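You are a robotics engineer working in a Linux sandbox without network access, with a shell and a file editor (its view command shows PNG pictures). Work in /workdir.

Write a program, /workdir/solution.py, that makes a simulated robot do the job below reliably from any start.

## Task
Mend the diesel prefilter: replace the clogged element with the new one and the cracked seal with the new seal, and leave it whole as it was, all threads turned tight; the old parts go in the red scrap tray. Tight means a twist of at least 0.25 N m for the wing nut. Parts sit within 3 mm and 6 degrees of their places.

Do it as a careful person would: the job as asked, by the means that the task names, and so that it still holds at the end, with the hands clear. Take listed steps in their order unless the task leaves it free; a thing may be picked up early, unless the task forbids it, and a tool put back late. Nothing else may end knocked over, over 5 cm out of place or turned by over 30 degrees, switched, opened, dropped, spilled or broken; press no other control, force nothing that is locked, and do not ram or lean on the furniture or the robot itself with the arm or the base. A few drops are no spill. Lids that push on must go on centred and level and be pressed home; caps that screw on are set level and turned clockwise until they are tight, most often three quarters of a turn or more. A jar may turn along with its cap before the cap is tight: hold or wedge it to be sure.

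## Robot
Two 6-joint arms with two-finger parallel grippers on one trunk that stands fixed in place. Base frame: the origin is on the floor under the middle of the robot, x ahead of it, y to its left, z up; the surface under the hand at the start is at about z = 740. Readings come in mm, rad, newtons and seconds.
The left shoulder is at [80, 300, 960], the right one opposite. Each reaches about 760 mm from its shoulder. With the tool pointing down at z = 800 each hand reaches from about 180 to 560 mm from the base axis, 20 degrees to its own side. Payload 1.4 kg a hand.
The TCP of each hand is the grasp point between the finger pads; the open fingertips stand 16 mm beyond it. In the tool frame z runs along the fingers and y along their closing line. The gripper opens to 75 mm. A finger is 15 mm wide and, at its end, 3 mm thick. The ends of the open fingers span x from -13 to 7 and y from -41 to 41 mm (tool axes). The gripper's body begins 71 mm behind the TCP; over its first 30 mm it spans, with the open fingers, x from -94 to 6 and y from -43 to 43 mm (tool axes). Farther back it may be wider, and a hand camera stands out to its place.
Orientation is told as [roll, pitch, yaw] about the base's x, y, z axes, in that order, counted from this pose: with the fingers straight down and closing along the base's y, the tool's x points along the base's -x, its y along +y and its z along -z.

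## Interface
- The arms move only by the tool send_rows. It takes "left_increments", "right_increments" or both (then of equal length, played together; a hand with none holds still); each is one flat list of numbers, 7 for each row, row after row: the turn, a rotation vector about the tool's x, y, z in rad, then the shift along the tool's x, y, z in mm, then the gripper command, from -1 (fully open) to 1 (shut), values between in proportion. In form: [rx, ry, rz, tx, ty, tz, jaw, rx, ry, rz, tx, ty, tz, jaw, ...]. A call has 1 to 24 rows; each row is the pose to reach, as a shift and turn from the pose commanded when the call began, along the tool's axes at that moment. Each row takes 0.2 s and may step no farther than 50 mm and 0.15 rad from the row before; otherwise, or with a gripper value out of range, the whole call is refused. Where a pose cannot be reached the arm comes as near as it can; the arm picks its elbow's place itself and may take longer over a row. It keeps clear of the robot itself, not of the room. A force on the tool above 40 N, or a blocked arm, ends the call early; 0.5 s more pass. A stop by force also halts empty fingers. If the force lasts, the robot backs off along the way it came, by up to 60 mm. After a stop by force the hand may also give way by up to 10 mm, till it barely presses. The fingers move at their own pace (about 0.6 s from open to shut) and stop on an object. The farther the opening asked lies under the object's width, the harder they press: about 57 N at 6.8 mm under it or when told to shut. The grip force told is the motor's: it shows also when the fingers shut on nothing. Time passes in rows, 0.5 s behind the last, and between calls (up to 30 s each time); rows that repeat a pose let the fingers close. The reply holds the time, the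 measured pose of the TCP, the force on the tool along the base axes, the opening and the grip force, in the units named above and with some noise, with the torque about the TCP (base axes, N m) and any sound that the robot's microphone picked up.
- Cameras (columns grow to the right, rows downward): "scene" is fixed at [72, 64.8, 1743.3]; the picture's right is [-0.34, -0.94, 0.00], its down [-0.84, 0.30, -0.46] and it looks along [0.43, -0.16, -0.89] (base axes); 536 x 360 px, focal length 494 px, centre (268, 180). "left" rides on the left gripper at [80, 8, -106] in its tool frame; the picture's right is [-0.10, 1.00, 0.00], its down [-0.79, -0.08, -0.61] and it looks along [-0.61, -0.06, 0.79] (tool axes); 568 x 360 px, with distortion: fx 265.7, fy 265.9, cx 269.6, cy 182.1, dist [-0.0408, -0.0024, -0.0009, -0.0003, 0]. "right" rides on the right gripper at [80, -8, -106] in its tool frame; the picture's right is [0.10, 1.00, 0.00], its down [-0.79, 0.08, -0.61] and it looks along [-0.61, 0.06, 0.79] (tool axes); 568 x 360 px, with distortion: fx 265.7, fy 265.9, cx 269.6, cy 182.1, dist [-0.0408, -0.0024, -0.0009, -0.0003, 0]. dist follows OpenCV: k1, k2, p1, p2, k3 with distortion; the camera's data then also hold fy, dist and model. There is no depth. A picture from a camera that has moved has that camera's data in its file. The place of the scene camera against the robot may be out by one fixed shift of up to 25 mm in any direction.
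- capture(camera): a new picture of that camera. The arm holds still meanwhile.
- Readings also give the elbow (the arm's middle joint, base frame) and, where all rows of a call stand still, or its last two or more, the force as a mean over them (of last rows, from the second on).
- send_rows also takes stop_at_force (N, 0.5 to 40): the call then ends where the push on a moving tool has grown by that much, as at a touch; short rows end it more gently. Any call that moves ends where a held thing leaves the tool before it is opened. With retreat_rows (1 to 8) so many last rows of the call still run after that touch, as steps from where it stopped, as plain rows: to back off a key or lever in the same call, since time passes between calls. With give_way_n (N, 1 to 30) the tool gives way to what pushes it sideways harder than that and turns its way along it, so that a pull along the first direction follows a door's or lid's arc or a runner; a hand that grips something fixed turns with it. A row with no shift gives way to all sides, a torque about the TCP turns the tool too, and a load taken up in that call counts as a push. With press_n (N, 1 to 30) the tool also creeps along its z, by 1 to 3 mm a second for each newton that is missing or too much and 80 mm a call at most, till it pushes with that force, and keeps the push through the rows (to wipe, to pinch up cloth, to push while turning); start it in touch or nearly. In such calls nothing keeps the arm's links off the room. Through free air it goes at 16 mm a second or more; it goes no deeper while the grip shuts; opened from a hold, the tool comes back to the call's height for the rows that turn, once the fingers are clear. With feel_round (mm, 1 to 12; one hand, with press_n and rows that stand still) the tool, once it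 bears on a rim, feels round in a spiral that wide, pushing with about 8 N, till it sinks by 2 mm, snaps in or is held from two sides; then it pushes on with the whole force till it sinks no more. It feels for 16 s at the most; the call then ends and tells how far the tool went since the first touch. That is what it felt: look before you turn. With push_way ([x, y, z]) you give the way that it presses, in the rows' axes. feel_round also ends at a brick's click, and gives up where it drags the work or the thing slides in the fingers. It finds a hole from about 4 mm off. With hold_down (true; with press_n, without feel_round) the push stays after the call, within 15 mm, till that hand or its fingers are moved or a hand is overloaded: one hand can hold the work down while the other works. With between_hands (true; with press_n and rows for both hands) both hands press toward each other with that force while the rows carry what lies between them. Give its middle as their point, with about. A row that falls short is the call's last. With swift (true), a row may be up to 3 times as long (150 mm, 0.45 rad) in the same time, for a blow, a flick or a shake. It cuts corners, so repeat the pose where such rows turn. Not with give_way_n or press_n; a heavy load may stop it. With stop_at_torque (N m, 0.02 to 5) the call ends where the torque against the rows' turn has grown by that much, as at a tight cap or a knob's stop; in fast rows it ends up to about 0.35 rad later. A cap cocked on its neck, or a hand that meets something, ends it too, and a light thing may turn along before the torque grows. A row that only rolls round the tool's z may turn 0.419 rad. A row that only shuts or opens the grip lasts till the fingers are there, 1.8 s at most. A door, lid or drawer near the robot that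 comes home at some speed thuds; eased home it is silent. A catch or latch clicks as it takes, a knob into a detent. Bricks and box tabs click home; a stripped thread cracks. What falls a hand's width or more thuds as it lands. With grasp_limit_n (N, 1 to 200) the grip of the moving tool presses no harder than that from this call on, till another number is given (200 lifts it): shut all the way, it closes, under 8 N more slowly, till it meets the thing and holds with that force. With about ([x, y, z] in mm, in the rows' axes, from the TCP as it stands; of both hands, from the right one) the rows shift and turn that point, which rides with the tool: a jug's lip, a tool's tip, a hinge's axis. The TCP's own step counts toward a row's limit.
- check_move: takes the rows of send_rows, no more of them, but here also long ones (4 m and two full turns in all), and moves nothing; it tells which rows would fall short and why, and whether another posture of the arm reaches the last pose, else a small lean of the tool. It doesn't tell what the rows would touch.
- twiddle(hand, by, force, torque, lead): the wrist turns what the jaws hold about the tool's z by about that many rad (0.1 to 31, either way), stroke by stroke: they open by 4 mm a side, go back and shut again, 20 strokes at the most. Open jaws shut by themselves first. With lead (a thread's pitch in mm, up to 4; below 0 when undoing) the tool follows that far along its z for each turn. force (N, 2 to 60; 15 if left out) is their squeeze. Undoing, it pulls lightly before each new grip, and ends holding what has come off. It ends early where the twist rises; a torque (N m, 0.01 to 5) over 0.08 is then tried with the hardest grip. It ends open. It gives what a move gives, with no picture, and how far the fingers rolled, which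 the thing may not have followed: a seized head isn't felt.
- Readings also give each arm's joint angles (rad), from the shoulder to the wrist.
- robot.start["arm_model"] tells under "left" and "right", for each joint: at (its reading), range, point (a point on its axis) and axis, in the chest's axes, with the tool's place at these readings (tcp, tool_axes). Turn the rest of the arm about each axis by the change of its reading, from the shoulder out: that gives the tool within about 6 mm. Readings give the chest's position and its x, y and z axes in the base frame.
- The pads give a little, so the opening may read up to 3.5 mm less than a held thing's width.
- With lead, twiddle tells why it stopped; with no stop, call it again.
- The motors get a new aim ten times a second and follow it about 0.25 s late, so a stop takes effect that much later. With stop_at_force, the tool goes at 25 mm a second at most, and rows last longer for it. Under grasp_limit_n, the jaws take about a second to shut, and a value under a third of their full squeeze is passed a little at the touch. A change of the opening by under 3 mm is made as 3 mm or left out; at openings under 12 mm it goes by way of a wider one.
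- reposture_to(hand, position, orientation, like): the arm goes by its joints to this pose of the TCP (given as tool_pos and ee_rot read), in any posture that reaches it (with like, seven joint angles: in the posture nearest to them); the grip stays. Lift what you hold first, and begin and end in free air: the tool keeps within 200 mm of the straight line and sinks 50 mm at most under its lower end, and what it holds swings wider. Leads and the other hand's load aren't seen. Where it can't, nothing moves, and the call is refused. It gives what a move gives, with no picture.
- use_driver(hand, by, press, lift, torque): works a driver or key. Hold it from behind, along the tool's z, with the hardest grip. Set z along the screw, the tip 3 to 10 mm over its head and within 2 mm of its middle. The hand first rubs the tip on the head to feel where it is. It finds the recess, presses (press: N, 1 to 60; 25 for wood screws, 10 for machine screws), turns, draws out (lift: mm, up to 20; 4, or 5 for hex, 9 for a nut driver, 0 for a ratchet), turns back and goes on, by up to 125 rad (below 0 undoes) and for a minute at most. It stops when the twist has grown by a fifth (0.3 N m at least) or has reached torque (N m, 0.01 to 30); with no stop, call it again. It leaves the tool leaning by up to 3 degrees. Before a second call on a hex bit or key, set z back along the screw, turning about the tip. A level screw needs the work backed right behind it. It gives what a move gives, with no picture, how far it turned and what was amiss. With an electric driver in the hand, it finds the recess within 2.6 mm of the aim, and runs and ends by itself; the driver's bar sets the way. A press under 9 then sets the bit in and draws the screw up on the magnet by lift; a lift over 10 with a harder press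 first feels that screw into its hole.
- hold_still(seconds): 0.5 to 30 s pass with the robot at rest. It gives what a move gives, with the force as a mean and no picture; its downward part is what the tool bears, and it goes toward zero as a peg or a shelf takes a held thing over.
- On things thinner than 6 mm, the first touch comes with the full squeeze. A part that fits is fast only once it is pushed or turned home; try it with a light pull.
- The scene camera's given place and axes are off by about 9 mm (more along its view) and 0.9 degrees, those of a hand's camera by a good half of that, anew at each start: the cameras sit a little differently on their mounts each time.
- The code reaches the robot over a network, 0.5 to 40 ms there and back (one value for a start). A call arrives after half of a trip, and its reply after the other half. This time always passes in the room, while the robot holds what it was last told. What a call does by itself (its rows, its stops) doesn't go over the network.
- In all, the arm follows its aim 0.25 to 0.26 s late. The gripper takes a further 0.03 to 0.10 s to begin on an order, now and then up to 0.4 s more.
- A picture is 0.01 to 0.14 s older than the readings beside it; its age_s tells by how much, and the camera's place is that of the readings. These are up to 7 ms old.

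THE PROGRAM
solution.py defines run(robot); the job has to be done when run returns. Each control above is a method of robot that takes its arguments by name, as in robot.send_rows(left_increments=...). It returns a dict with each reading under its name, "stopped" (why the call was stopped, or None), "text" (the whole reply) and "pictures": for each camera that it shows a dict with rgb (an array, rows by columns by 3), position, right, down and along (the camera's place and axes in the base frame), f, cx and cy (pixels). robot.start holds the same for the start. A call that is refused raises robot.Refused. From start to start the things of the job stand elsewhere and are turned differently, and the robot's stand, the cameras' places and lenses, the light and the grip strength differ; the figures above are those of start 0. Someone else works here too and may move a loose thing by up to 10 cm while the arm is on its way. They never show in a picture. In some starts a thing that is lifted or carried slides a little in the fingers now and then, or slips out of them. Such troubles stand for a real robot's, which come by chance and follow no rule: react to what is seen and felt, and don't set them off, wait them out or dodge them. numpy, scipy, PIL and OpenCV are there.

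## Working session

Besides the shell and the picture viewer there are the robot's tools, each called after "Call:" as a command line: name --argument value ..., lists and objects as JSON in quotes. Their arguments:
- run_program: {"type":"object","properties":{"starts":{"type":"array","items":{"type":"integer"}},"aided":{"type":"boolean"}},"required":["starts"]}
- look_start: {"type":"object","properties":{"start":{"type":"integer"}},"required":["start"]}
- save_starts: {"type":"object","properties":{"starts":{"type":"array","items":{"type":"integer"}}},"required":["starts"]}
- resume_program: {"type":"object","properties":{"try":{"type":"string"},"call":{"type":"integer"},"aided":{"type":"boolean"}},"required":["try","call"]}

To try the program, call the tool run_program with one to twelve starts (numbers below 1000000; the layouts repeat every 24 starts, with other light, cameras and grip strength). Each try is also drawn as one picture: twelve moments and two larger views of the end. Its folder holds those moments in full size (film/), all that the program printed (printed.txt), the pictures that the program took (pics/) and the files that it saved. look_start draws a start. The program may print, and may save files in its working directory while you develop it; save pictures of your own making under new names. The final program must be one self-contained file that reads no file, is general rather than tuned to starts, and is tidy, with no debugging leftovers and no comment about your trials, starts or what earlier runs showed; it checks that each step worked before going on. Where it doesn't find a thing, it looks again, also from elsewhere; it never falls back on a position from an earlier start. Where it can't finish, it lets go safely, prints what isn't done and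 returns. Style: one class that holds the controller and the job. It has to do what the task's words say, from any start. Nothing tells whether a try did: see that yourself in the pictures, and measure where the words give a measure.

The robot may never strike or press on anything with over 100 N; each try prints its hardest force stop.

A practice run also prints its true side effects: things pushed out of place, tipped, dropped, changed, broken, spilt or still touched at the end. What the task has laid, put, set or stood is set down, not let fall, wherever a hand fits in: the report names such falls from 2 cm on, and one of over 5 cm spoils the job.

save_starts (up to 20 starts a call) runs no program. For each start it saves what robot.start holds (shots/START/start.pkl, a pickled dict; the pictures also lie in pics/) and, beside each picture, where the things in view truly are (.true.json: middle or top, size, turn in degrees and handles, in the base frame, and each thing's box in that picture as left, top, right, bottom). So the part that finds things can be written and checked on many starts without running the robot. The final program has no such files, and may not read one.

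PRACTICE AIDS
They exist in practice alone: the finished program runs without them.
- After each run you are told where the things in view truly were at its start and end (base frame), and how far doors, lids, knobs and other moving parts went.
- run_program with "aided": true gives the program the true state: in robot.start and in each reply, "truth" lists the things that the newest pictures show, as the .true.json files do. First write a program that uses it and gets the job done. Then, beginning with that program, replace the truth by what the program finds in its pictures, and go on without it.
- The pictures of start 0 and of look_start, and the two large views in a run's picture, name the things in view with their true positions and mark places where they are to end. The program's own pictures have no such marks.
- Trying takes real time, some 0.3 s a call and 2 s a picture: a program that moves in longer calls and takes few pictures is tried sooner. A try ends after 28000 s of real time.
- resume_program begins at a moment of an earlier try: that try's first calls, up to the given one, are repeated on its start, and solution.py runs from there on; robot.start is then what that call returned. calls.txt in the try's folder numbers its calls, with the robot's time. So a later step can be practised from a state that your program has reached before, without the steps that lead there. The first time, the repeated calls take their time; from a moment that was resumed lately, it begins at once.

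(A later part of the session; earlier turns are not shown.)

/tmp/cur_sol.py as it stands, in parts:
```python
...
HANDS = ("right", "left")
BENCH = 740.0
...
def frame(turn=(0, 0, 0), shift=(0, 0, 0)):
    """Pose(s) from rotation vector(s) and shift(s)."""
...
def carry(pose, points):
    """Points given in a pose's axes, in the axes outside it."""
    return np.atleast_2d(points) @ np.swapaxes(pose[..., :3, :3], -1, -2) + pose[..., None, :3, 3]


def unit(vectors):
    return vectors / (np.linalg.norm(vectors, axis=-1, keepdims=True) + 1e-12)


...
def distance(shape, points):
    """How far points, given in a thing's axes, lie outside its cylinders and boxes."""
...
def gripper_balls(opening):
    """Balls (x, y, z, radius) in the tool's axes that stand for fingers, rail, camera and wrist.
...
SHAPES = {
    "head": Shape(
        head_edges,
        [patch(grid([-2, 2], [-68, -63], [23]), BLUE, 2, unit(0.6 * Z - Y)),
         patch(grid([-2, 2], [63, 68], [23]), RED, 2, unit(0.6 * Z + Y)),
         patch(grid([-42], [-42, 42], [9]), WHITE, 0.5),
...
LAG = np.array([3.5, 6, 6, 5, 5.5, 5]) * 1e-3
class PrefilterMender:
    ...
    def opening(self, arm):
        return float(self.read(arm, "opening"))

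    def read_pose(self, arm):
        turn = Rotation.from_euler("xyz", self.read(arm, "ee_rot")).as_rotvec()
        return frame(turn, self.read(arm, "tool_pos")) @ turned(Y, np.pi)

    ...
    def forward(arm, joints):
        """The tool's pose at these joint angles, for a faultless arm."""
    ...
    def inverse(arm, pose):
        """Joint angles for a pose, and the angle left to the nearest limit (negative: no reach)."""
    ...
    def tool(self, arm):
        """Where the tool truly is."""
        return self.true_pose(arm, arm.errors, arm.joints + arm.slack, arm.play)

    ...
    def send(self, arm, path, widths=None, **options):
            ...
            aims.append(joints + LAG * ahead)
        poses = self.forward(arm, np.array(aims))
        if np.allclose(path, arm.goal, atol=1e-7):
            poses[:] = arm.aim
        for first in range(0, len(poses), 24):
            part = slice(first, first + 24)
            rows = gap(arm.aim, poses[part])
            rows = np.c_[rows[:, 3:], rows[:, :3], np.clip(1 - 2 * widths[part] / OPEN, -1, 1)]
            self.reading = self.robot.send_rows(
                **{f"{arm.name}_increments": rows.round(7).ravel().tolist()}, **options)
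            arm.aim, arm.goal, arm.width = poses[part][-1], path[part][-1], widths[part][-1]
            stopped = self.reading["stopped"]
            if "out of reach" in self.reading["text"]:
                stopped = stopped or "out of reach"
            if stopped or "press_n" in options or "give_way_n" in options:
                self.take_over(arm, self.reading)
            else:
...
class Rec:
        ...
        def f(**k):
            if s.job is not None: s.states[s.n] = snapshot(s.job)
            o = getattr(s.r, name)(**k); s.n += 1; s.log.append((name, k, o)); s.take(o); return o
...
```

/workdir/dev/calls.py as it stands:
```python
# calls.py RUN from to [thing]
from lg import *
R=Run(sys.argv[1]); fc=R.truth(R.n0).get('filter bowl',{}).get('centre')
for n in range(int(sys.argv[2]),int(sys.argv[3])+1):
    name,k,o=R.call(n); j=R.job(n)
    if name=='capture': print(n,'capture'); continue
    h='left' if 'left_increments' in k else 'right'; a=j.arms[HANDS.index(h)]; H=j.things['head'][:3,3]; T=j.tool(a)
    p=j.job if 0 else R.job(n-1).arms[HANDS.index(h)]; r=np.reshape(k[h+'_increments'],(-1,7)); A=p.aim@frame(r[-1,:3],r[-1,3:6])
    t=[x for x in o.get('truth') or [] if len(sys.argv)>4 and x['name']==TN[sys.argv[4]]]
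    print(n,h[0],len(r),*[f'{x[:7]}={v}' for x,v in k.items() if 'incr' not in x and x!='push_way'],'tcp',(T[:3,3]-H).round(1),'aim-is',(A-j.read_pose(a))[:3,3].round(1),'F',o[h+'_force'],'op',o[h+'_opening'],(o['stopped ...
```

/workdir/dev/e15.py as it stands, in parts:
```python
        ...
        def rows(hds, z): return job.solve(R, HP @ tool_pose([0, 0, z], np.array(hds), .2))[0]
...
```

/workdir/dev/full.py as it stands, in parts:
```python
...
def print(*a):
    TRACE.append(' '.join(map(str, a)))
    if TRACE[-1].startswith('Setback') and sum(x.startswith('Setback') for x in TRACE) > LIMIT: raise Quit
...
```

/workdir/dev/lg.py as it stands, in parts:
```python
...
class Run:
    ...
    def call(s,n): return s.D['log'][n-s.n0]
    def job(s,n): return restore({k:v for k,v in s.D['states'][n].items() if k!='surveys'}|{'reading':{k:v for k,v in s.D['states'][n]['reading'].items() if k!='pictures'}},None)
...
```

View /workdir/runs/046_start148/film.png

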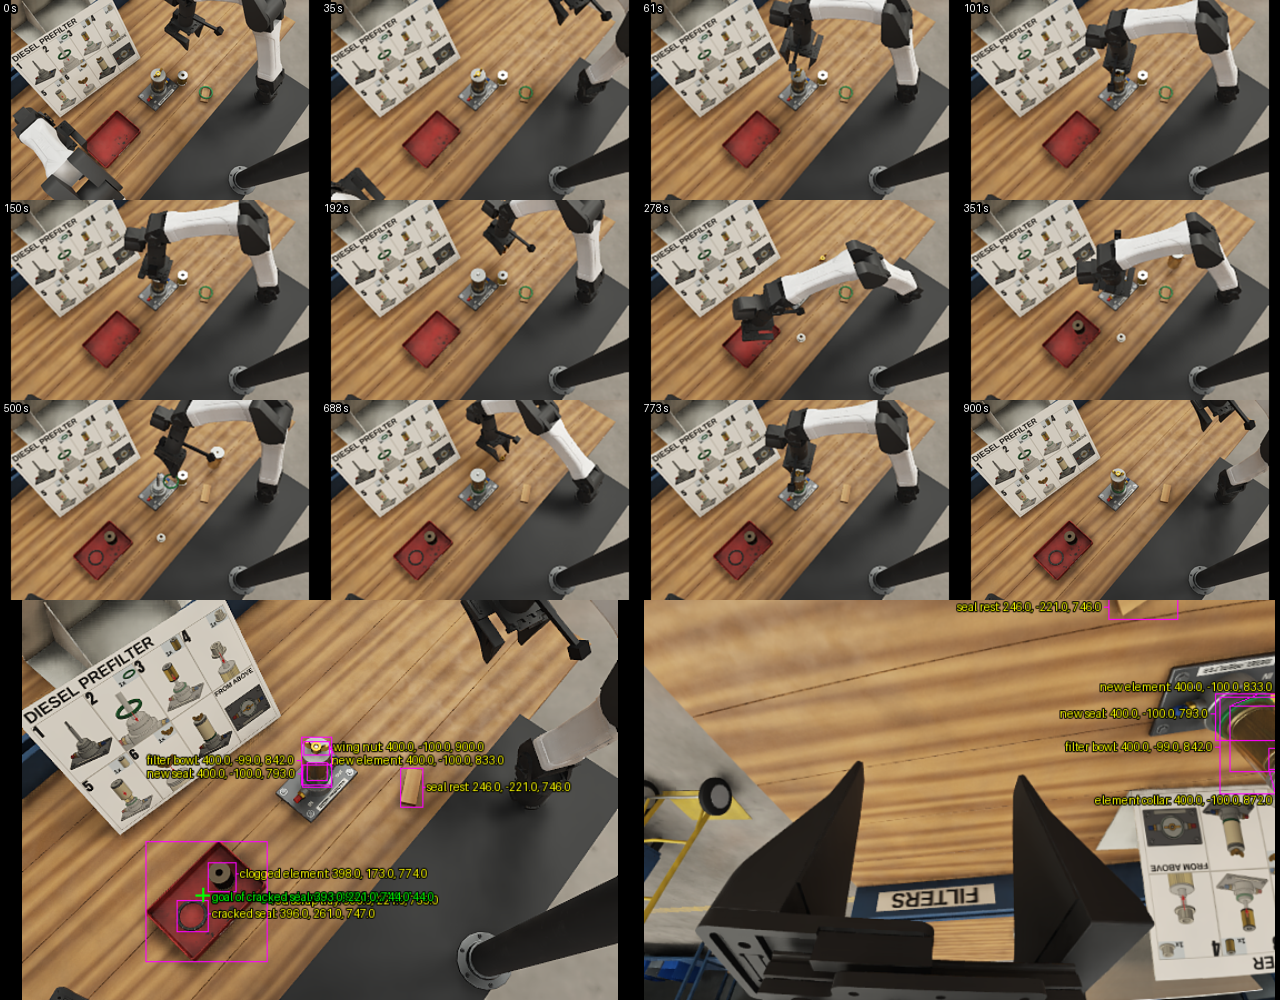

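```bash
cd /workdir && python3 dev/calls.py 046_start148 275 287 'old seal'; python3 dev/calls.py 046_start151 244 256 'old seal'; cat > dev/near.py <<'E'
# near.py RUN call: nearest balls to each thing
from lg import *
R=Run(sys.argv[1])
for n in map(int,sys.argv[2:]):
    name,k,o=R.call(n); j=R.job(n); h='left' if 'left_increments' in k else 'right'; a=j.arms[HANDS.index(h)]; T=j.tool(a); B=gripper_balls(j.opening(a)); P=carry(T,B[:,:3])
    print(n,h,'x',T[:3,0].round(2),'y',T[:3,1].round(2),'z',T[:3,2].round(2),'tcp',T[:3,3].round(),'joints',a.joints.round(2))
    for nm,p in j.things.items():
        d=distance(SHAPES[nm],carry(np.linalg.inv(p),P))-np.maximum(B[:,3],0); i=np.argsort(d)[:3]
        if d[i[0]]<25: print('  ',nm,d[i].round(1),B[i,:3].round().tolist())
    print('   bench',(P[:,2]-BENCH).min().round(1))
E
python3 dev/near.py 046_start148 276 283; python3 dev/near.py 046_start151 245 252
```

```text
275 capture
276 l 3 tcp [ -1.8 352.4  33.8] aim-is [ -0.3   9.6 -12. ] F [-2.5, -3.0, 4.9] op 7.5  | [  4. 317.  27.] t5
277 l 1 tcp [ -1.9 353.5  33.1] aim-is [ -0.4   9.  -11.5] F [4.0, -2.9, 4.6] op 7.5  | [  3. 317.  27.] t5
278 l 1 tcp [ -2.4 353.2  31.9] aim-is [ -4.3   8.5 -11.8] F [3.0, -2.8, 9.3] op 7.5  | [  3. 317.  27.] t5
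279 l 1 tcp [ -2.6 354.   31.1] aim-is [ -4.1   7.6 -11. ] F [0.6, -5.3, 13.0] op 7.5  | [  3. 317.  27.] t5
280 l 1 tcp [ -2.6 354.2  31.1] aim-is [ -4.2   7.  -11. ] F [2.8, -5.3, 12.2] op 7.5  | [  3. 317.  27.] t5
281 l 1 tcp [ -2.6 354.5  30.6] aim-is [-2.   7.1 -9.9] F [-0.1, -6.3, 16.0] op 7.5  | [  3. 317.  27.] t5
282 l 1 tcp [ -2.7 355.3  30. ] aim-is [-4.1  5.8 -9.9] F [3.3, -6.1, 18.5] op 7.5  | [  3. 317.  26.] t5
283 l 2 tcp [ -3.6 353.1  26.4] aim-is [ -3.6   0.6 -14.1] F [0.5, -3.2, 20.9] op 7.5  | [  2. 313.  24.] t6
284 l 1 tcp [ -3.1 353.2  27.9] aim-is [2.1 0.4 1.9] F [3.6, -4.1, 15.0] op 7.5  | [  2. 313.  24.] t6
285 l 2 tcp [ -3.6 352.1  29.6] aim-is [2.7 1.5 0.2] F [2.0, -4.8, 15.1] op 13.2  | [  2. 312.   7.] t0
286 l 2 tcp [ -7.  366.3  30.6] aim-is [ 6.1 -4.3 14.2] F [0.0, -4.8, 5.6] op 13.8  | [ -1. 330.   7.] t0
287 l 1 tcp [ -8.3 370.7  30.1] aim-is [  3.4 -17.1  30.4] F [7.5, 1.6, 2.4] op 14.0  | [ -2. 334.   7.] t0
244 capture
245 r 3 tcp [-48.2 298.3  33.7] aim-is [ -9.7  -5.  -17. ] F [1.5, 0.7, 4.1] op 7.8  | [-17. 298.  28.] t3
246 r 1 tcp [-48.8 299.1  31.9] aim-is [-10.7  -6.  -17.5] F [4.8, 6.6, 4.6] op 7.8  | [-16. 298.  28.] t4
247 r 1 tcp [-52.2 296.9  29.6] aim-is [ -6.1  -2.8 -12.1] F [-0.5, -9.2, 7.4] op 7.8  | [-20. 296.  26.] t3
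248 r 1 tcp [-52.4 297.3  30. ] aim-is [ -4.9  -2.  -10.7] F [0.7, -7.7, 7.9] op 7.8  | [-20. 296.  26.] t2
249 r 1 tcp [-52.6 297.1  29.2] aim-is [ -5.8  -4.6 -14.4] F [4.3, 3.8, 8.1] op 7.8  | [-19. 296.  26.] t3
250 r 1 tcp [-52.9 296.9  29.2] aim-is [ -4.4  -2.7 -11. ] F [4.6, 1.6, 7.5] op 7.8  | [-19. 296.  26.] t3
251 r 1 tcp [-53.1 297.1  28.3] aim-is [ -5.4  -5.7 -13.6] F [3.4, -0.7, 9.6] op 7.8  | [-19. 296.  26.] t3
252 r 2 tcp [-51.8 297.4  27.6] aim-is [  4.1  -1.7 -16.1] F [-1.8, -6.4, 13.0] op 7.8  | [-19. 296.  26.] t3
253 r 1 tcp [-52.5 297.4  28.9] aim-is [ 0.4 -0.1  1.5] F [6.1, 10.6, 5.4] op 7.8  | [-19. 296.  26.] t3
254 r 2 tcp [-51.1 297.5  31.2] aim-is [-1.1  0.2 -0.4] F [4.5, 2.3, 7.7] op 14.0  | [-15. 296.   7.] t0
255 r 2 tcp [-66.9 291.8  31.4] aim-is [ 2.5  4.8 12.6] F [3.5, 0.6, 6.0] op 14.3  | [-31. 291.   7.] t0
256 r 1 tcp [-65.5 290.7  31.7] aim-is [16.9  5.5 33. ] F [-2.6, -4.5, 3.6] op 14.6  | [-32. 291.   7.] t0
276 left x [-0.99 -0.03 -0.11] y [ 0.05  0.74 -0.67] z [ 0.1  -0.67 -0.73] tcp [420. 240. 774.] joints [0.17 0.74 1.64 0.77 0.72 0.2 ]
   tray [-0.8  1.2  3.2] [[5.0, 10.0, -6.0], [-5.0, 9.0, -6.0], [-15.0, 8.0, -6.0]]
   bench 17.2
283 left x [-0.99 -0.04 -0.1 ] y [ 0.04  0.74 -0.67] z [ 0.1  -0.67 -0.74] tcp [419. 241. 766.] joints [0.17 0.75 1.64 0.75 0.72 0.19]
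   tray [-1.3 -1.2 -0.7] [[-5.0, 9.0, -6.0], [5.0, 10.0, -6.0], [-15.0, 8.0, -6.0]]
   bench 9.8
245 right x [-0.03 -1.   -0.04] y [-0.69  0.05 -0.73] z [ 0.73  0.   -0.69] tcp [414. 148. 774.] joints [ 1.17  1.22  0.7   0.77  0.71 -0.49]
   tray [-1.1 -0.9 -0.2] [[-5.0, 9.0, -6.0], [5.0, 10.0, -6.0], [-15.0, 8.0, -6.0]]
   bench 17.7
252 right x [-0.01 -1.   -0.01] y [-0.7   0.02 -0.72] z [ 0.72  0.   -0.7 ] tcp [410. 147. 768.] joints [ 1.17  1.23  0.71  0.77  0.7  -0.51]
   tray [-1. -1. -1.] [[5.0, 4.0, -6.0], [-5.0, 4.0, -6.0], [-15.0, 4.0, -6.0]]
   bench 11.6
```

```bash
cd /workdir && python3 dev/calls.py 046_start152 249 256 'new seal'; python3 dev/calls.py 046_start152 262 268 'new seal';python3 dev/near.py 046_start152 252 265; python3 dev/calls.py 046_start153 270 277 'new seal';  python3 dev/near.py 046_start153 273; grep -h -A1 -E 'PICK (new|old) seal' runs/046*/trace.txt | grep -E 'PICK' | awk '{print $4,$6,$8}' | sort | uniq -c; grep -h -E 'picked [0-9]\.' runs/046*/trace.txt | awk '{printf "%s ", $4}'
```

```text
249 capture
250 l 3 tcp [-149.4 -113.8   33.5] aim-is [-2.3  1.1 -3.9] F [-0.3, 0.1, 1.7] op 15.0  | [-162. -147.   15.] t0
251 l 1 tcp [-150.2 -115.1   34.6] aim-is [ 0.8 -0.1  0.7] F [-5.1, 6.2, 1.1] op 15.0  | [-162. -147.   15.] t0
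252 l 2 tcp [-144.8 -125.2   30.1] aim-is [-3.6  0.8 -9. ] F [-1.5, 2.8, 1.6] op 15.0  | [-161. -151.   15.] t0
253 l 2 grasp_l=25 tcp [-145.3 -126.    27.9] aim-is [-2.8  1.3 -6.6] F [0.8, 0.1, 1.0] op 0.0  | [-163. -158.   15.] t0
254 l 2 tcp [-144.6 -128.4   29.9] aim-is [-3.3  3.9 -9.1] F [-0.2, 0.8, 1.8] op 14.8  | [-164. -159.   15.] t0
255 l 2 tcp [-148.2 -116.6   38.5] aim-is [ 0.9 -0.8  4.7] F [1.6, -2.9, -1.2] op 15.0  | [-164. -159.   15.] t0
256 l 1 tcp [-146.2 -125.5   65.1] aim-is [-1.2 -1.9  3.2] F [-2.1, 4.7, -0.8] op 15.0  | [-164. -159.   15.] t0
262 capture
263 l 3 tcp [-141.5 -127.7   34.3] aim-is [-1.   1.  -3.9] F [-0.6, -0.8, 0.7] op 15.0  | [-164. -159.   15.] t0
264 l 2 tcp [-139.9 -136.7   30. ] aim-is [-1.7 -0.8 -8.5] F [-1.8, 4.1, 1.7] op 15.0  | [-164. -161.   15.] t0
265 l 2 grasp_l=25 tcp [-140.3 -137.8   30.6] aim-is [-1.1  0.3 -9.2] F [-0.5, 1.0, 1.2] op 0.0  | [-172. -166.   15.] t0
266 l 2 tcp [-140.  -138.2   30.3] aim-is [-1.4  0.6 -8.9] F [-2.0, 2.1, 1.9] op 15.0  | [-172. -166.   15.] t0
267 l 2 tcp [-142.2 -126.7   38.5] aim-is [ 2.3 -1.3  5.6] F [2.5, -2.5, -2.1] op 15.0  | [-172. -166.   15.] t0
268 l 2 tcp [-142.9 -134.9   68.2] aim-is [-0.2 -2.3  5.6] F [2.6, -4.1, -2.6] op 15.0  | [-172. -166.   15.] t0
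252 left x [-1. -0. -0.] y [-0.    0.79 -0.62] z [ 0.01 -0.62 -0.79] tcp [ 330. -180.  770.] joints [-0.92  0.89  1.35  0.31  0.42 -1.05]
   new seal [-0.5  0.8  1.2] [[-1.0, 8.0, 16.0], [-1.0, 10.0, 16.0], [-6.0, 8.0, 16.0]]
   bench 11.2
265 left x [-0.97  0.25 -0.  ] y [ 0.2   0.76 -0.61] z [-0.15 -0.6  -0.79] tcp [ 334. -192.  771.] joints [-0.91  1.04  1.02  0.62  0.55 -0.78]
   new seal [0.1 0.5 1. ] [[5.0, 3.0, 16.0], [-1.0, 2.0, 16.0], [-6.0, 1.0, 16.0]]
   bench 16.3
270 capture
271 r 2 tcp [-143.1 -148.4   38.5] aim-is [-0.6  0.1 -3.7] F [4.2, 2.1, -1.7] op 14.8  | [-178. -114.   15.] t0
272 r 1 tcp [-146.4 -148.9   40. ] aim-is [-0.  -0.4  0.7] F [5.9, 0.6, -4.1] op 14.8  | [-178. -114.   15.] t0
273 r 3 tcp [-152.  -143.5   31.5] aim-is [-2.2  0.9 -7.7] F [5.1, -3.2, 3.7] op 14.5  | [-178. -114.   15.] t0
274 r 2 grasp_l=25 tcp [-155.9 -141.5   31.3] aim-is [ 1.7 -1.2 -7.6] F [-1.2, -0.2, 3.2] op 0.0  | [-183. -106.   15.] t0
275 r 2 tcp [-156.1 -140.9   31.3] aim-is [ 1.8 -1.8 -7.7] F [0.5, 0.2, 4.7] op 14.8  | [-184. -105.   15.] t0
276 r 2 tcp [-148.8 -144.8   44.7] aim-is [ 1.4 -1.8  1.4] F [-6.0, 1.4, 0.7] op 15.1  | [-184. -105.   15.] t0
277 r 1 tcp [-149.2 -147.4   64. ] aim-is [-1.1 -0.6  2.8] F [5.2, -0.3, -1.9] op 15.1  | [-184. -105.   15.] t0
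273 right x [-0.72 -0.7   0.02] y [-0.55  0.57  0.61] z [-0.44  0.43 -0.79] tcp [ 310. -181.  771.] joints [ 0.2   0.74  1.65  1.14 -0.56 -0.65]
   new seal [1. 1. 2.] [[-6.0, -7.0, 16.0], [5.0, -7.0, 16.0], [-6.0, -9.0, 16.0]]
   bench 12.8
      4 new left 1
      2 new left 3
      3 new right 1
      9 new right 3
      2 old left 1
      7 old left 3
      6 old right 1
      1 old right 3
7.7 7.4 7.8 7.5 7.6 7.4 7.4 8.2 7.5 8.0 7.4 7.8 7.6 7.7 7.4 7.8 7.6 7.6 7.8 7.8 7.6 7.6 8.1 7.3 
```

```bash
cd /workdir && python3 dev/calls.py 046_start145 227 233 'old seal'; python3 dev/calls.py 046_start148 233 239 'old seal';  python3 dev/calls.py 046_start148 249 254 'old seal'; python3 dev/calls.py 046_start154 220 224 'old seal'; grep -h -E 'load (new|old) seal' runs/046*/trace.txt | cut -d' ' -f4,6-13,17- | cut -c1-110 | head -70
```

```text
227 capture
228 r 8 tcp [-41.9  -4.9  81.6] aim-is [-1.1  1.4 -2.8] F [-1.3, -2.7, 1.4] op 15.1  | [ 0.  0. 62.] t5
229 r 1 tcp [-41.1  -1.6  81.3] aim-is [-0.7  1.3 -0. ] F [0.2, 0.9, -0.9] op 15.1  | [ 0.  0. 62.] t5
230 r 2 tcp [-32.1  -0.1  72.3] aim-is [ 0.3  0.6 -3. ] F [-2.8, -3.4, 2.3] op 15.1  | [ 0.  0. 62.] t5
231 r 2 grasp_l=25 tcp [-30.6   0.7  74. ] aim-is [-1.2 -0.1 -4.8] F [-0.4, -1.8, 1.8] op 7.8  | [ 1.  1. 61.] t11
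232 r 9 tcp [-29.6   0.8 146.4] aim-is [ 1.  -1.6 45.4] F [0.1, -1.3, -1.9] op 0.3 stopped in row 6 (right hand): the held thing left | [ 4. -1. 61.] t21
233 r 16 tcp [-47.2 217.1 134.1] aim-is [-2.8  0.7 -2.7] F [-7.0, -10.9, -1.1] op 75.1  | [ 3. -1. 61.] t20
233 capture
234 l 7 tcp [-43.    7.9  85.6] aim-is [-0.3  0.5 -2.3] F [1.4, -2.6, 2.5] op 15.2  | [ 0. -2. 63.] t4
235 l 1 tcp [-40.8   7.1  88.4] aim-is [-0.3 -0.3 -0.9] F [0.4, -3.6, -0.5] op 15.2  | [ 0. -2. 63.] t4
236 l 2 tcp [-34.7   4.3  76.7] aim-is [ 1.2 -1.6 -2. ] F [-1.9, 0.8, 0.5] op 15.2  | [ 0. -2. 63.] t4
237 l 2 grasp_l=25 tcp [-36.4   4.7  75.6] aim-is [ 5.2 -0.4 -0.8] F [-1.2, -0.7, 1.2] op 0.0  | [ 0. -1. 62.] t8
238 l 2 tcp [-35.8   4.3  75.4] aim-is [ 3.8 -0.6 -0.6] F [-0.8, -0.9, 0.2] op 15.0  | [ 0. -1. 62.] t8
239 l 2 tcp [-45.2   9.6  85.2] aim-is [-1.1 -1.1  4.1] F [-1.9, 6.5, -0.1] op 15.0  | [ 0. -1. 62.] t8
249 capture
250 l 8 tcp [-38.1  22.6  78.4] aim-is [-0.7 -0.1 -2.4] F [-0.2, 0.8, 1.6] op 14.8  | [ 0. -1. 62.] t8
251 l 1 tcp [-36.8  20.5  80. ] aim-is [-0.1 -0.4  0.5] F [0.3, -1.1, -0.7] op 14.8  | [ 0. -1. 62.] t8
252 l 2 tcp [-32.1  14.7  71.5] aim-is [ 2.8 -1.6 -2.9] F [-4.8, 6.8, 4.7] op 14.5  | [ 0. -1. 62.] t8
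253 l 2 grasp_l=25 tcp [-31.8  14.   72.4] aim-is [ 2.8 -0.9 -4.1] F [-1.5, 1.3, 2.2] op 7.8  | [ 0. -1. 61.] t11
254 l 9 tcp [-32.1  11.3 127.3] aim-is [ 2.   3.8 62.6] F [0.3, -0.8, -2.2] op 0.0 stopped in row 5 (left hand): the held thing left  | [ 4. -2. 61.] t21
220 r 1 tcp [ 24.6 -21.5 186.7] aim-is [-0.5 -0.9  0.1] F [0.8, -0.1, 0.4] op 15.4  | [ 0. -1. 64.] t1
221 capture
222 r 7 tcp [ 32.1 -24.2  86.9] aim-is [-1.6 -1.2 -3.2] F [-0.4, 0.6, 1.6] op 15.4  | [ 0. -1. 64.] t1
223 r 2 tcp [ 27.3 -22.7  77.4] aim-is [-3.4  0.5 -5.1] F [0.8, -0.9, 1.8] op 15.5  | [ 0. -1. 64.] t1
224 r 2 grasp_l=25 tcp [ 31.1 -22.1  78.2] aim-is [-7.6 -0.  -6. ] F [2.5, -1.9, 1.4] op 0.0 stopped in row 2 (right hand): the held thing left | [-1. -1. 62.] t14
old [0.72 0.96 53] change 1.6 5 open 7.7  321.4  60.4] lean 4 err [ 1.   1.4 -0.1] tilt 5
new [0.80 0.92 59] change 0.8 1 open 7.4   2.  176.2] lean 1 err [ 0.6 -1.   1.2] tilt 2
new [0.69 0.98 53] change 0.4 1 open 7.4 0.7 73.5] lean 1 err [-0.3 -0.3  1. ] tilt 0
old [0.39 0.60 31] change 2.8 3 open 7.8 2.5 242.2  61.7] lean 3 err [ 2.5  0.2 -0.3] tilt 5
new [0.85 0.96 64] change 3.7 7 open 7.5   0.8 178.8] lean 7 err [-0.8 -0.2  1.8] tilt 8
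new [0.85 0.97 65] change 0.2 1 open 7.5   1.7 178.2] lean 1 err [-0.2 -0.3  1.7] tilt 1
new [0.77 1.00 58] change 0.1 0 open 7.5 -1.2 75.5] lean 0 err [-0.4 -0.2  1.5] tilt 0
old [0.63 0.82 45] change 1.7 7 open 7.6  245.   59.6] lean 7 err [-1.   0.   1.1] tilt 8
old [0.63 0.96 53] change 0.2 1 open 7.6 221.3  59.5] lean 1 err [-1.1 -1.7  1. ] tilt 1
new [0.81 0.95 62] change 2.2 6 open 7.4  -3.7 178.9] lean 6 err [-0.1 -0.7  0.9] tilt 7
new [0.82 0.98 64] change 0.1 1 open 7.4   1.4 177.1] lean 1 err [ 0.3 -0.6  0.6] tilt 0
new [0.72 0.98 55] change 0.0 0 open 7.4 1.9 74. ] lean 0 err [ 0.2 -0.1  0.5] tilt 0
old [0.58 0.96 50] change 2.2 8 open 7.4  297.3  60.6] lean 8 err [0.  1.3 1.1] tilt 9
old [0.47 0.92 48] change 0.0 0 open 7.4 296.1  59.5] lean 0 err [-0.2  0.1  1. ] tilt 1
new [0.74 1.00 61] change 2.0 2 open 8.2   -0.6 177.4] lean 2 err [ 1.   0.4 -0.1] tilt 2
new [0.65 0.96 50] change 0.1 0 open 8.2 0.2 74. ] lean 1 err [ 0.9  1.2 -0.5] tilt 1
old [0.50 0.57 30] change 2.3 9 open 7.5 297.7  59.7] lean 9 err [-3.2  1.7  1.7] tilt 8
old [0.35 0.68 36] change 2.3 3 open 7.5 1.1 319.9  50.7] lean 2 err [-0.9  0.9  0.2] tilt 2
new [0.73 0.98 61] change 2.7 5 open 8.0  -0.3 177.1] lean 5 err [-0.1  0.7  0.6] tilt 6
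new [0.73 0.98 60] change 0.4 0 open 8.0 1.1  -1.4 177. ] lean 1 err [0.1 0.6 0.5] tilt 1
new [0.63 0.96 49] change 0.1 0 open 8.0 0.2 73.1] lean 0 err [0.9 0.2 0.6] tilt 1
old [0.69 0.81 44] change 1.8 4 open 7.4 294.   60.8] lean 4 err [0.2 1.  1.8] tilt 5
new [0.76 1.00 63] change 2.6 5 open 7.4 2.2   0.  179.2] lean 5 err [1.2 0.  0.7] tilt 5
new [0.66 0.95 52] change 0.2 1 open 7.4 1.  73.3] lean 0 err [ 1.1 -0.  -0.2] tilt 1
old [0.66 0.95 53] change 1.0 3 open 7.6 317.9  59.8] lean 3 err [ 0.2 -0.1  0.8] tilt 3
new [0.85 1.00 67] change 4.4 11 open 7.7   2.1 180.6] lean 11 err [ 0.2 -0.9 -0.4] tilt 11
new [0.85 0.93 62] change 0.1 0 open 7.7 0.3  -2.3 177.9] lean 0 err [-0.7 -1.3 -0.6] tilt 1
new [0.73 0.97 56] change 0.2 1 open 7.7 -1.1 76.9] lean 1 err [ 0.4 -1.1  0.9] tilt 0
new [0.85 0.96 65] change 3.9 3 open 7.4 1.1   3.2 175.2] lean 2 err [0.1 0.2 1.2] tilt 2
new [0.77 0.90 53] change 0.5 0 open 7.4 72.3] lean 0 err [-0.5  0.2  1.3] tilt 0
old [0.61 0.87 45] change 3.5 7 open 7.8 296.2  58.8] lean 7 err [ 2.4 -0.8  1.3] tilt 7
old [0.52 0.75 39] change 0.5 1 open 7.8  51.3] lean 1 err [0.3 0.9 0.8] tilt 0
new [0.75 0.86 54] change 2.6 6 open 7.6    2.7 177.5] lean 6 err [ 0.  -0.3  1.5] tilt 7
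new [0.77 0.94 60] change 0.6 1 open 7.6 0.6  -1.6 176.8] lean 1 err [ 0.6 -0.6  0.8] tilt 1
new [0.68 1.00 54] change 0.2 0 open 7.6 71.7] lean 0 err [ 0.3 -0.2  0.2] tilt 1
old [0.59 0.98 53] change 0.3 1 open 7.6 217.8  60.1] lean 1 err [-0.4 -1.2  0.1] tilt 1
old [0.61 0.89 50] change 2.3 7 open 7.8 245.5  58.8] lean 7 err [-0.1  0.5  0.8] tilt 7
old [0.60 0.93 52] change 0.4 0 open 7.8 220.7  58. ] lean 0 err [-0.1  0.7  1. ] tilt 1
new [0.82 0.97 64] change 1.7 3 open 7.8   2.  177.9] lean 3 err [0.4 0.  0.9] tilt 3
new [0.77 0.93 53] change 0.2 0 open 7.8 71.4] lean 0 err [-0.2  0.4  0.9] tilt 1
old [0.60 0.68 39] change 7.9 6 open 7.6  289.7  52.7] lean 6 err [ 4.  -1.3 -3.3] tilt 7
old [0.58 0.93 51] change 1.5 2 open 7.6  316.8  59.6] lean 2 err [ 3.  -3.2 -2.4] tilt 3
new [0.76 0.95 60] change 1.1 2 open 7.6   0.8 178.5] lean 2 err [0.4 0.8 0.5] tilt 2
new [0.65 1.00 54] change 0.2 0 open 7.6 72.8] lean 1 err [0.3 0.6 0.3] tilt 1
old [0.58 0.96 51] change 2.9 4 open 8.1 321.2  62.4] lean 3 err [ 1.3 -0.8 -0.1] tilt 4
new [0.81 0.97 61] change 3.7 5 open 7.3  -1.  177.4] lean 5 err [ 0.1 -1.   0.4] tilt 5
new [0.81 1.00 64] change 0.2 1 open 7.3 1.2  -0.7 178.6] lean 1 err [ 0.2 -0.7  0.1] tilt 1
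new [0.71 0.93 51] change 0.1 0 open 7.3 0.2 77.1] lean 0 err [ 0.5 -0.8  0.1] tilt 0
```

```bash
cd /workdir && cat > dev/m1.py <<'E'
# motion data: exact dead-reckoned command against reading
from lg import *
out={}
for d in sorted(glob.glob('/workdir/runs/046*')):
    R=Run(d.split('/')[-1]); j=R.job(R.n0+1); j.reading=R.call(R.n0)[2]
    for a in j.arms:
        j.reading=R.call(R.n0)[2]; C=j.read_pose(a); rows=[]; q0=j.inverse(a,C)[0]
        for n in range(R.n0+1,R.D['n']+1):
            name,k,o=R.call(n)
            if name!='send_rows' or a.name+'_increments' not in k: continue
            r=np.reshape(k[a.name+'_increments'],(-1,7)); path=j.inverse(a,np.r_[[C],C@frame(r[:,:3],r[:,3:6])])[0]; C=C@frame(r[-1,:3],r[-1,3:6]); j.reading=o; P=j.read_pose(a); q=j.inverse(a,P)[0]
            st=R.D['states'][n]['arms'][HANDS.index(a.name)]
            rows.append(dict(n=n,path=path,q=q,q0=q0,stopped=o['stopped'],load=st.load,F=o[a.name+'_force'],C=C,P=P,t=o['clock'],opts=[x for x in k if 'incr' not in x])); q0=q
            if o['stopped']: C=P
        out[d[-3:],a.name]=rows
pickle.dump(out,open('/tmp/motion.pkl','wb'))
E
python3 dev/m1.py; cat > /tmp/a.py <<'E'
import pickle,numpy as np
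np.set_printoptions(precision=1,suppress=True,linewidth=200)
D=pickle.load(open('/tmp/motion.pkl','rb'))
for r in D['152','left'][:70]:
    print(r['n'],len(r['path'])-1,'cmd step',((r['path'][-1]-r['path'][0])*1e3).round().astype(int),'last',np.sign(r['path'][-1]-r['path'][-2]).astype(int),'res',((r['q']-r['path'][-1])*1e3).round().astype(int),(r['P']-r['C'])[:3,3])
E
python3 /tmp/a.py
```

```text
2 10 cmd step [-507 -524  -86  422   32   97] last [-1 -1  1  1  1  1] res [ 2  0  2 -4 -4 -5] [ 1.1  0.4 -0.6]
3 1 cmd step [0 0 0 0 0 0] last [0 0 0 0 0 0] res [ 2  1  2 -4 -3 -5] [ 1.   0.2 -0.8]
5 7 cmd step [-195  716 -694 -261  -17  -99] last [-1  1 -1 -1 -1 -1] res [  6   6 -16  12   6   3] [1.2 1.4 1.6]
6 1 cmd step [0 0 0 0 0 0] last [0 0 0 0 0 0] res [  4   7 -17  13   6   3] [0.7 0.9 0.9]
8 6 cmd step [ -18 -575 1136 -917   38  -40] last [-1 -1  1 -1  1 -1] res [ 2  5 -6  9 -1  1] [ 0.5  1.1 -1.1]
9 1 cmd step [0 0 0 0 0 0] last [0 0 0 0 0 0] res [ 3  5 -4  7  2  2] [ 0.6  1.1 -1.6]
11 10 cmd step [  -96   643 -1150   982  -353 -1048] last [-1  1 -1  1 -1 -1] res [ 5  0 -8  2  2  2] [2.  1.  2.2]
12 1 cmd step [0 0 0 0 0 0] last [0 0 0 0 0 0] res [ 2 -1 -4  0  2  3] [1.1 0.3 1.8]
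14 6 cmd step [ 206    9   85    7  344 -433] last [ 1  1  1  1  1 -1] res [ 0 -4 -2 -1 -4  5] [0.6 0.2 2.2]
15 1 cmd step [0 0 0 0 0 0] last [0 0 0 0 0 0] res [ 0 -2 -5  2 -2  5] [0.3 0.  2.1]
17 14 cmd step [-122   22  -75 -131  -27 1493] last [-1  1 -1 -1 -1  1] res [ 4  3  1  3  0 -4] [ 0.6  1.9 -1.6]
18 1 cmd step [0 0 0 0 0 0] last [0 0 0 0 0 0] res [ 2  1  2  3  0 -4] [-0.   1.4 -1.1]
20 9 cmd step [  88  -17  -52  163  332 1060] last [ 1 -1 -1  1  1  1] res [-1  2  1 -3  0 -3] [-0.1 -0.8 -1.1]
21 1 cmd step [0 0 0 0 0 0] last [0 0 0 0 0 0] res [-2  5 -3  1 -1 -3] [-0.1 -0.8 -1.6]
23 6 cmd step [-204  -42  171  -64 -358  427] last [-1 -1  1 -1 -1  1] res [ 3  7 -6  4  6 -4] [ 0.3  0.1 -1.8]
24 1 cmd step [0 0 0 0 0 0] last [0 0 0 0 0 0] res [ 3  5 -2  1  6 -3] [ 0.4  0.4 -2.3]
26 24 cmd step [ 1403  -732   791   -39    67 -1104] last [ 1 -1  1 -1  1 -1] res [ 0  4 -3  3 -2  2] [-0.1  0.5 -0.2]
27 1 cmd step [ 65 -34  36  -2   3 -50] last [ 1 -1  1 -1  1 -1] res [-6  5  2  0 -3 -1] [ 0.7 -1.1 -1.6]
169 24 cmd step [-1326   801  -915   170  -299  1425] last [-1  1 -1  1 -1  1] res [ 1 -7  5 -3  4 -7] [-0.6  0.3  1.3]
170 5 cmd step [-194  116 -133   23  -42  209] last [-1  1 -1  1 -1  1] res [  3 -11  10  -4   7  -5] [-0.4  1.4  2.1]
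171 1 cmd step [0 0 0 0 0 0] last [0 0 0 0 0 0] res [  3 -13  14  -7   6  -7] [-0.3  1.5  2.4]
173 7 cmd step [  -9   -9  418 -404    5  -14] last [-1  1  1 -1 -1 -1] res [ 2 -9 -1  1  1 -1] [0.9 0.1 4.4]
174 1 cmd step [  2  -9   1 -12 -17   1] last [ 1 -1  1 -1 -1  1] res [ 0  2 -6  9  5 -2] [-0.8  0.2 -0.1]
175 2 cmd step [  6  24  26 -33  22  11] last [ 1  1  1 -1  1  1] res [ -2 -13   7  -5  -9  -5] [ 0.3 -0.2  5.2]
176 2 cmd step [0 0 0 0 0 0] last [0 0 0 0 0 0] res [-2  0  0 -2 -1  0] [-0.2 -0.9  0.3]
177 8 cmd step [   6    2 -462  464    4   12] last [ 1  1 -1  1  1  1] res [-1 -5  1  1 -2 -5] [-0.5  0.1  2.2]
178 22 cmd step [ 592 -208  918 -504  -31 -701] last [-1  1  1 -1  1 -1] res [ -1   1 -10   8   5  -2] [ 0.8 -1.6  1.2]
179 1 cmd step [0 0 0 0 0 0] last [0 0 0 0 0 0] res [ 0  0 -9  8  5 -1] [ 0.8 -1.1  1.4]
181 3 cmd step [-10  78  30 -95 -14  -7] last [-1  1  1 -1 -1 -1] res [ 0 -4 -3  4  9 -4] [ 0.2 -1.6  1.4]
182 3 cmd step [ -4  30  12 -42   6   4] last [-1  1  1 -1  1 -1] res [  2 -12 -10  24   3  -4] [0.2 0.2 6.6]
183 1 cmd step [  1 -18 -18  31   0  -7] last [ 1 -1 -1  1 -1 -1] res [ 2  3  5 -1  4  1] [-2.2  1.  -2.6]
184 2 cmd step [0 0 0 0 0 0] last [0 0 0 0 0 0] res [2 5 1 3 4 0] [-1.7  0.9 -2. ]
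185 2 cmd step [  5 -33 -23  58   1   0] last [ 1 -1 -1  1  1 -1] res [1 4 1 1 2 0] [-1.2  0.6 -1.8]
186 2 cmd step [ 11 -69 -13  58  18  20] last [ 1 -1 -1  1  1  1] res [-2  8  3 -3 -5 -2] [-1.2  0.4 -3.2]
187 15 cmd step [  111  -255   106  -127   307 -1257] last [ 1 -1  1 -1  1 -1] res [-8 11 -7  9 -6 -1] [-1.2 -1.6 -2.1]
188 1 cmd step [0 0 0 0 0 0] last [0 0 0 0 0 0] res [ -5  12 -10  13  -4  -1] [-1.2 -1.1 -1.9]
190 3 cmd step [128 -55 -57 107  -9  17] last [ 1 -1 -1  1 -1  1] res [-3 10 -1  0  1 -3] [-0.3 -1.4 -3.2]
191 1 cmd step [0 0 0 0 0 0] last [0 0 0 0 0 0] res [-3 11 -3  3  1 -3] [-0.5 -1.3 -3.1]
193 13 cmd step [-752  193 -263 -138 -198 -498] last [-1  1  1 -1 -1 -1] res [ 2 -6  0  2  2  3] [0.3 0.7 2.7]
194 1 cmd step [0 0 0 0 0 0] last [0 0 0 0 0 0] res [ 1 -7  0  2  2  3] [0.2 0.6 3. ]
196 18 cmd step [1434 -581  364  449  252  796] last [ 1 -1  1  1  1  1] res [-2  1  3 -6 -4 -2] [ 0.6  0.6 -0.9]
221 24 cmd step [-1234   374  -149  -593   309  1337] last [-1  1 -1 -1  1  1] res [ 1 -5 -5  7 -3 -3] [0.1 1.  3.3]
222 3 cmd step [ -48   47  119 -168   10   49] last [-1  1  1 -1 -1 -1] res [ -1   0 -15  12  -7  -9] [1.7 0.  3.7]
223 1 cmd step [0 0 0 0 0 0] last [0 0 0 0 0 0] res [ -1  -1 -15  13  -7  -9] [1.7 0.  3.9]
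225 7 cmd step [  -5  160  229 -387   -5   -6] last [-1  1  1 -1 -1 -1] res [ 1 -8 -1  4 -3 -2] [1.3 0.5 3.6]
226 2 cmd step [ -5  51 -39 -25  -7  -8] last [-1  1 -1 -1 -1 -1] res [ 4 -5  1  9  2  5] [0.2 2.1 1. ]
227 2 cmd step [0 0 0 0 0 0] last [0 0 0 0 0 0] res [ 3 -6 -1 10  3  2] [0.2 1.1 2.1]
228 9 cmd step [  12 -216 -209  421    5   14] last [ 1 -1 -1  1 -1  1] res [ -1   6  11 -15  -2  -7] [-0.3  0.3 -5.1]
229 17 cmd step [ 206  -14  699 -756 -458 -310] last [-1  1  1 -1 -1 -1] res [-1 -7 -6 12  2 -3] [ 0.6 -1.   2.2]
230 1 cmd step [0 0 0 0 0 0] last [0 0 0 0 0 0] res [-1 -7 -6 12  2 -3] [ 0.6 -1.   2.3]
232 3 cmd step [ -22  144   43 -185  -33   -5] last [-1  1  1 -1 -1 -1] res [ 0 -6 -4 11  4  0] [ 0.5 -0.9  1.5]
233 2 cmd step [  4  50 -38 -25  10  10] last [ 1  1 -1 -1  1  1] res [ 1 -2  6  0  0 -5] [-2.   1.4 -0.8]
234 1 cmd step [ 3 -4  4  5  6  1] last [ 1 -1  1  1  1  1] res [-2  0  2 -2 -6 -3] [-0.5  0.3 -0.1]
235 2 cmd step [0 0 0 0 0 0] last [0 0 0 0 0 0] res [-4  1  2 -2 -8 -4] [-0.8 -0.2 -0.2]
236 2 cmd step [-11 -82  48  41 -14  -5] last [-1 -1  1  1 -1 -1] res [ 1  7 -6 -1  4  1] [ 1.3 -1.1 -1. ]
237 2 cmd step [  28 -120  -68  175   42    6] last [ 1 -1 -1  1  1  1] res [ -5   8   8 -12  -7  -2] [-2.2  0.  -3.2]
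238 19 cmd step [  252    87  -722  1097    90 -1400] last [ 1  1 -1  1  1 -1] res [-1 -8 10 -9 -1  7] [-0.3  0.2  0.6]
239 1 cmd step [0 0 0 0 0 0] last [0 0 0 0 0 0] res [ -1 -10  12 -11  -1   5] [-0.2  0.3  0.7]
241 3 cmd step [-113  109 -208   99  -11   -9] last [-1  1 -1  1 -1 -1] res [ -1 -11  10  -7   1  -4] [-0.8 -0.6  1.5]
242 1 cmd step [0 0 0 0 0 0] last [0 0 0 0 0 0] res [-1 -9 11 -9  1 -4] [-0.7 -0.6  0.6]
244 19 cmd step [-845  141 -112 -294   13  -57] last [-1  1  1 -1 -1 -1] res [ 1 -9  0 -2  5  0] [ 0.1 -1.1  4.6]
245 1 cmd step [0 0 0 0 0 0] last [0 0 0 0 0 0] res [  1 -10   0  -1   5   0] [ 0.2 -1.   4.9]
247 15 cmd step [ 229  150  203 -430  402 -987] last [-1  1  1 -1 -1 -1] res [  0  -3 -10   8   1   0] [ 1.2 -1.8  3.9]
248 1 cmd step [0 0 0 0 0 0] last [0 0 0 0 0 0] res [ -1  -3 -10   8   1  -1] [ 0.8 -2.   3.9]
250 3 cmd step [  22   43   67 -104   11   25] last [ 1  1  1 -1  1  1] res [ -2  -3 -13  15  -3  -7] [ 1.1 -2.3  3.8]
251 1 cmd step [ -1  -5 -11   6   7  -3] last [-1 -1 -1  1  1 -1] res [-3  2 -3  6 -3 -2] [-1.3 -0.5 -0.7]
252 2 cmd step [-20  50 -33 -28 -24 -22] last [-1  1 -1 -1 -1 -1] res [  6 -13 -11  17  10   1] [ 3.1 -1.5  9. ]
253 2 cmd step [0 0 0 0 0 0] last [0 0 0 0 0 0] res [  3 -10  -4   0   7   3] [ 2.3 -2.   6.6]
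254 2 cmd step [0 0 0 0 0 0] last [0 0 0 0 0 0] res [ 3 -9 -9 -6 15 -3] [ 2.8 -4.6  9.1]
255 2 cmd step [ 22 -69  41  15  27  20] last [ 1 -1  1  1  1  1] res [-2 10 -1 -2 -3 -6] [-1.3  0.2 -4.7]
```

```bash
cd /workdir && cat > dev/m2.py <<'E'
from lg import *
D=pickle.load(open('/tmp/motion.pkl','rb')); R=Run('046_start144'); j=R.job(5); X_=[]
for (s,h),rows in D.items():
    a=j.arms[HANDS.index(h)]; ah=np.zeros(6); per=[]
    for i,r in enumerate(rows):
        p=r['path']
        for b,c in zip(p,p[1:]): ah=np.clip(ah+(c-b)/LAG,-1,1)
        if r['stopped'] or r['opts'] or r['load']=='bowl' or abs(p[-1]-p[0]).max()<1e-6: continue
        P=j.forward(a,p); st=np.linalg.norm(np.diff(P[:,:3,3],axis=0),axis=1)
        e=(r['P']-j.forward(a,p[-1]-LAG*ah*.8))[:3,3]; d=(P[-1]-P[0])[:3,3]; l=(P[-1]-P[-2])[:3,3]
        X_.append(np.r_[np.linalg.norm(d),st[-1],len(st),e,e@unit(d),e@unit(l)]); per.append(np.r_[ah,(r['q']-p[-1])*1e3])
    per=np.array(per); A=per[:,:6]; r=per[:,6:]; f=np.linalg.lstsq(A[:,1:4],r[:,1:4].sum(1),rcond=None)[0]
    print(s,h,len(per),'lag',-(np.array([np.median((r[:,k]*A[:,k])[abs(A[:,k])>.99]) for k in range(6)])).round(1),'pitch fit',-f.round(1),'mean',r.mean(0).round(1))
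X_=np.array(X_)
for nm,col,b in (('call',0,[0,1,2,3,5,8,12,20,40,100,900]),('last',1,[0,.01,1,2,3,5,8,12,20,60])):
    for lo,hi in zip(b,b[1:]):
        m=(X_[:,col]>=lo)&(X_[:,col]<hi)
        if m.sum()>5: print(nm,lo,hi,m.sum(),'mad',(1.48*np.median(abs(X_[m,3:6]),0)).round(2),'along',np.median(X_[m,6:],0).round(2))
E
python3 dev/m2.py
```

```text
144 right 243 lag [2.1 6.1 3.8 3.4 3.9 2.8] pitch fit [8.7 9.6 8.4] mean [-0.7  0.3 -3.3  2.5  0.2 -0.4]
144 left 11 lag [3.2 3.3 3.8 7.1 4.7 1.8] pitch fit [5.8 1.2 6.6] mean [-0.8  3.8 -2.2  0.6 -0.6 -1. ]
145 right 211 lag [2.4 6.2 3.1 5.  3.7 2.7] pitch fit [8.3 3.9 4.3] mean [ 0.1 -0.7 -0.6  1.4 -0.7  0.6]
145 left 30 lag [2.4 6.6 3.5 3.7 5.8 3.8] pitch fit [5.4 3.1 3.6] mean [ 0.9  0.1  1.6 -0.1 -0.7  0.5]
146 right 10 lag [1.1 4.8 3.5 0.9 3.9 5.2] pitch fit [4.4 4.1 3.9] mean [-0.6  2.3 -1.   0.2 -0.4  0.7]
146 left 241 lag [2.4 6.6 4.1 4.5 4.5 3.2] pitch fit [8.4 7.  4.4] mean [ 0.3  0.1 -3.3  1.9 -0.3 -0.5]
147 right 208 lag [1.5 7.2 3.  5.2 3.8 2.4] pitch fit [7.5 5.1 4.8] mean [ 1.6 -4.2  3.1  1.5  0.2  1.8]
147 left 33 lag [2.8 3.1 1.7 2.9 4.2 3.9] pitch fit [4.8 3.1 2.4] mean [-0.4 -0.8  3.4 -2.9 -0.9  0.3]
148 right 213 lag [2.4 5.8 3.5 3.7 4.5 2.4] pitch fit [7.1 3.7 3.7] mean [-0.2  3.5  0.6  1.   0.3 -1.6]
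148 left 55 lag [1.9 6.8 2.3 3.4 4.1 4.2] pitch fit [5.5 3.6 1.3] mean [ -4.3 -12.1  -1.7  11.4  31.6 -11.5]
149 right 225 lag [2.  5.5 4.9 4.2 3.4 3.2] pitch fit [7.6 4.5 4.1] mean [ 0.6  2.3 -3.2  0.2  0.6  1.9]
149 left 11 lag [1.1 4.6 0.7 7.  6.1 5.7] pitch fit [ 1.6 -1.8  5.1] mean [-0.1 -0.2  1.8 -2.6 -1.4 -0.9]
150 right 236 lag [2.4 6.  3.6 3.6 3.7 2.4] pitch fit [7.2 4.2 3.9] mean [ 0.6 -1.5  2.5  0.2 -0.3  0.7]
150 left 27 lag [2.9 5.7 3.4 4.  3.2 3.9] pitch fit [4.8 1.4 2.6] mean [ 1.3 -1.3  1.2 -0.4 -0.1  0.6]
151 right 258 lag [2.9 5.6 2.8 3.3 4.  3.4] pitch fit [11.9 10.3 10.3] mean [-0.7 -1.6 -3.2 -0.9  5.  -0.1]
151 left 18 lag [2.7 3.6 2.8 3.3 3.7 3. ] pitch fit [3.  1.9 3.6] mean [ 0.7 -0.7  0.6 -0.1  1.3  1.1]
152 right 75 lag [2.5 5.3 4.3 5.  4.2 3.2] pitch fit [5.8 3.8 3.7] mean [-0.9  1.1  0.2  1.6 -1.4  1. ]
152 left 65 lag [2.1 6.6 3.2 4.4 3.9 2.8] pitch fit [5.3 1.3 2.3] mean [ 0.2 -0.6 -1.4  2.3  0.4 -1.7]
153 right 112 lag [1.6 6.1 4.2 5.9 3.8 2.6] pitch fit [4.8 3.7 4.1] mean [-0.1  0.1 -1.1  3.4 -1.8  0.5]
153 left 44 lag [2.3 4.8 7.4 3.9 3.8 3.3] pitch fit [3.7 2.4 1.7] mean [ 1.3  0.   1.3 -0.8 -0.3  0.7]
154 right 245 lag [2.  5.4 2.6 4.4 4.3 2.4] pitch fit [5.3 3.4 3.5] mean [-0.4 -1.8  2.5  0.8 -0.3 -0.3]
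154 left 29 lag [3.2 5.4 3.5 5.3 4.2 3.1] pitch fit [2.  2.2 3.5] mean [-1.5 -1.2  5.5  0.8  2.   0.4]
155 right 207 lag [2.5 6.  3.6 3.9 4.9 3.2] pitch fit [10.2 18.9 19.8] mean [-0.4 -1.6  0.1  2.  -0.7 -1.4]
155 left 29 lag [2.4 4.9 3.9 6.  5.1 2.5] pitch fit [6.  3.9 4.7] mean [ 1.   0.7 -1.2  0.1 -0.5 -1. ]
call 0 1 17 mad [1.63 1.21 2.04] along [-0.34 -0.4 ]
call 1 2 49 mad [1.23 1.32 1.93] along [ 0.11 -0.14]
call 2 3 150 mad [1.17 1.22 2.21] along [0.27 0.07]
call 3 5 232 mad [1.31 0.95 1.81] along [-0.67 -0.66]
call 5 8 177 mad [1.32 1.06 1.42] along [-0.72 -0.69]
call 8 12 200 mad [1.27 1.1  1.86] along [-0.45 -0.47]
call 12 20 427 mad [1.28 1.   1.89] along [-0.52 -0.61]
call 20 40 487 mad [1.19 1.   1.64] along [0.16 0.06]
call 40 100 468 mad [1.01 0.93 1.44] along [-0.09 -0.1 ]
call 100 900 629 mad [1.32 1.03 1.35] along [0.07 0.32]
last 0.01 1 14 mad [1.62 1.85 1.86] along [-0.24 -0.24]
last 1 2 63 mad [1.11 1.26 1.3 ] along [ 0.11 -0.07]
last 2 3 250 mad [1.11 1.01 1.81] along [0.16 0.11]
last 3 5 461 mad [1.25 0.91 1.89] along [-0.52 -0.59]
last 5 8 571 mad [1.26 1.05 1.62] along [-0.25 -0.32]
last 8 12 499 mad [1.31 1.04 1.72] along [-0.32 -0.31]
last 12 20 680 mad [1.17 0.96 1.47] along [-0.15  0.05]
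last 20 60 298 mad [1.25 1.09 1.22] along [0.2  0.31]
```

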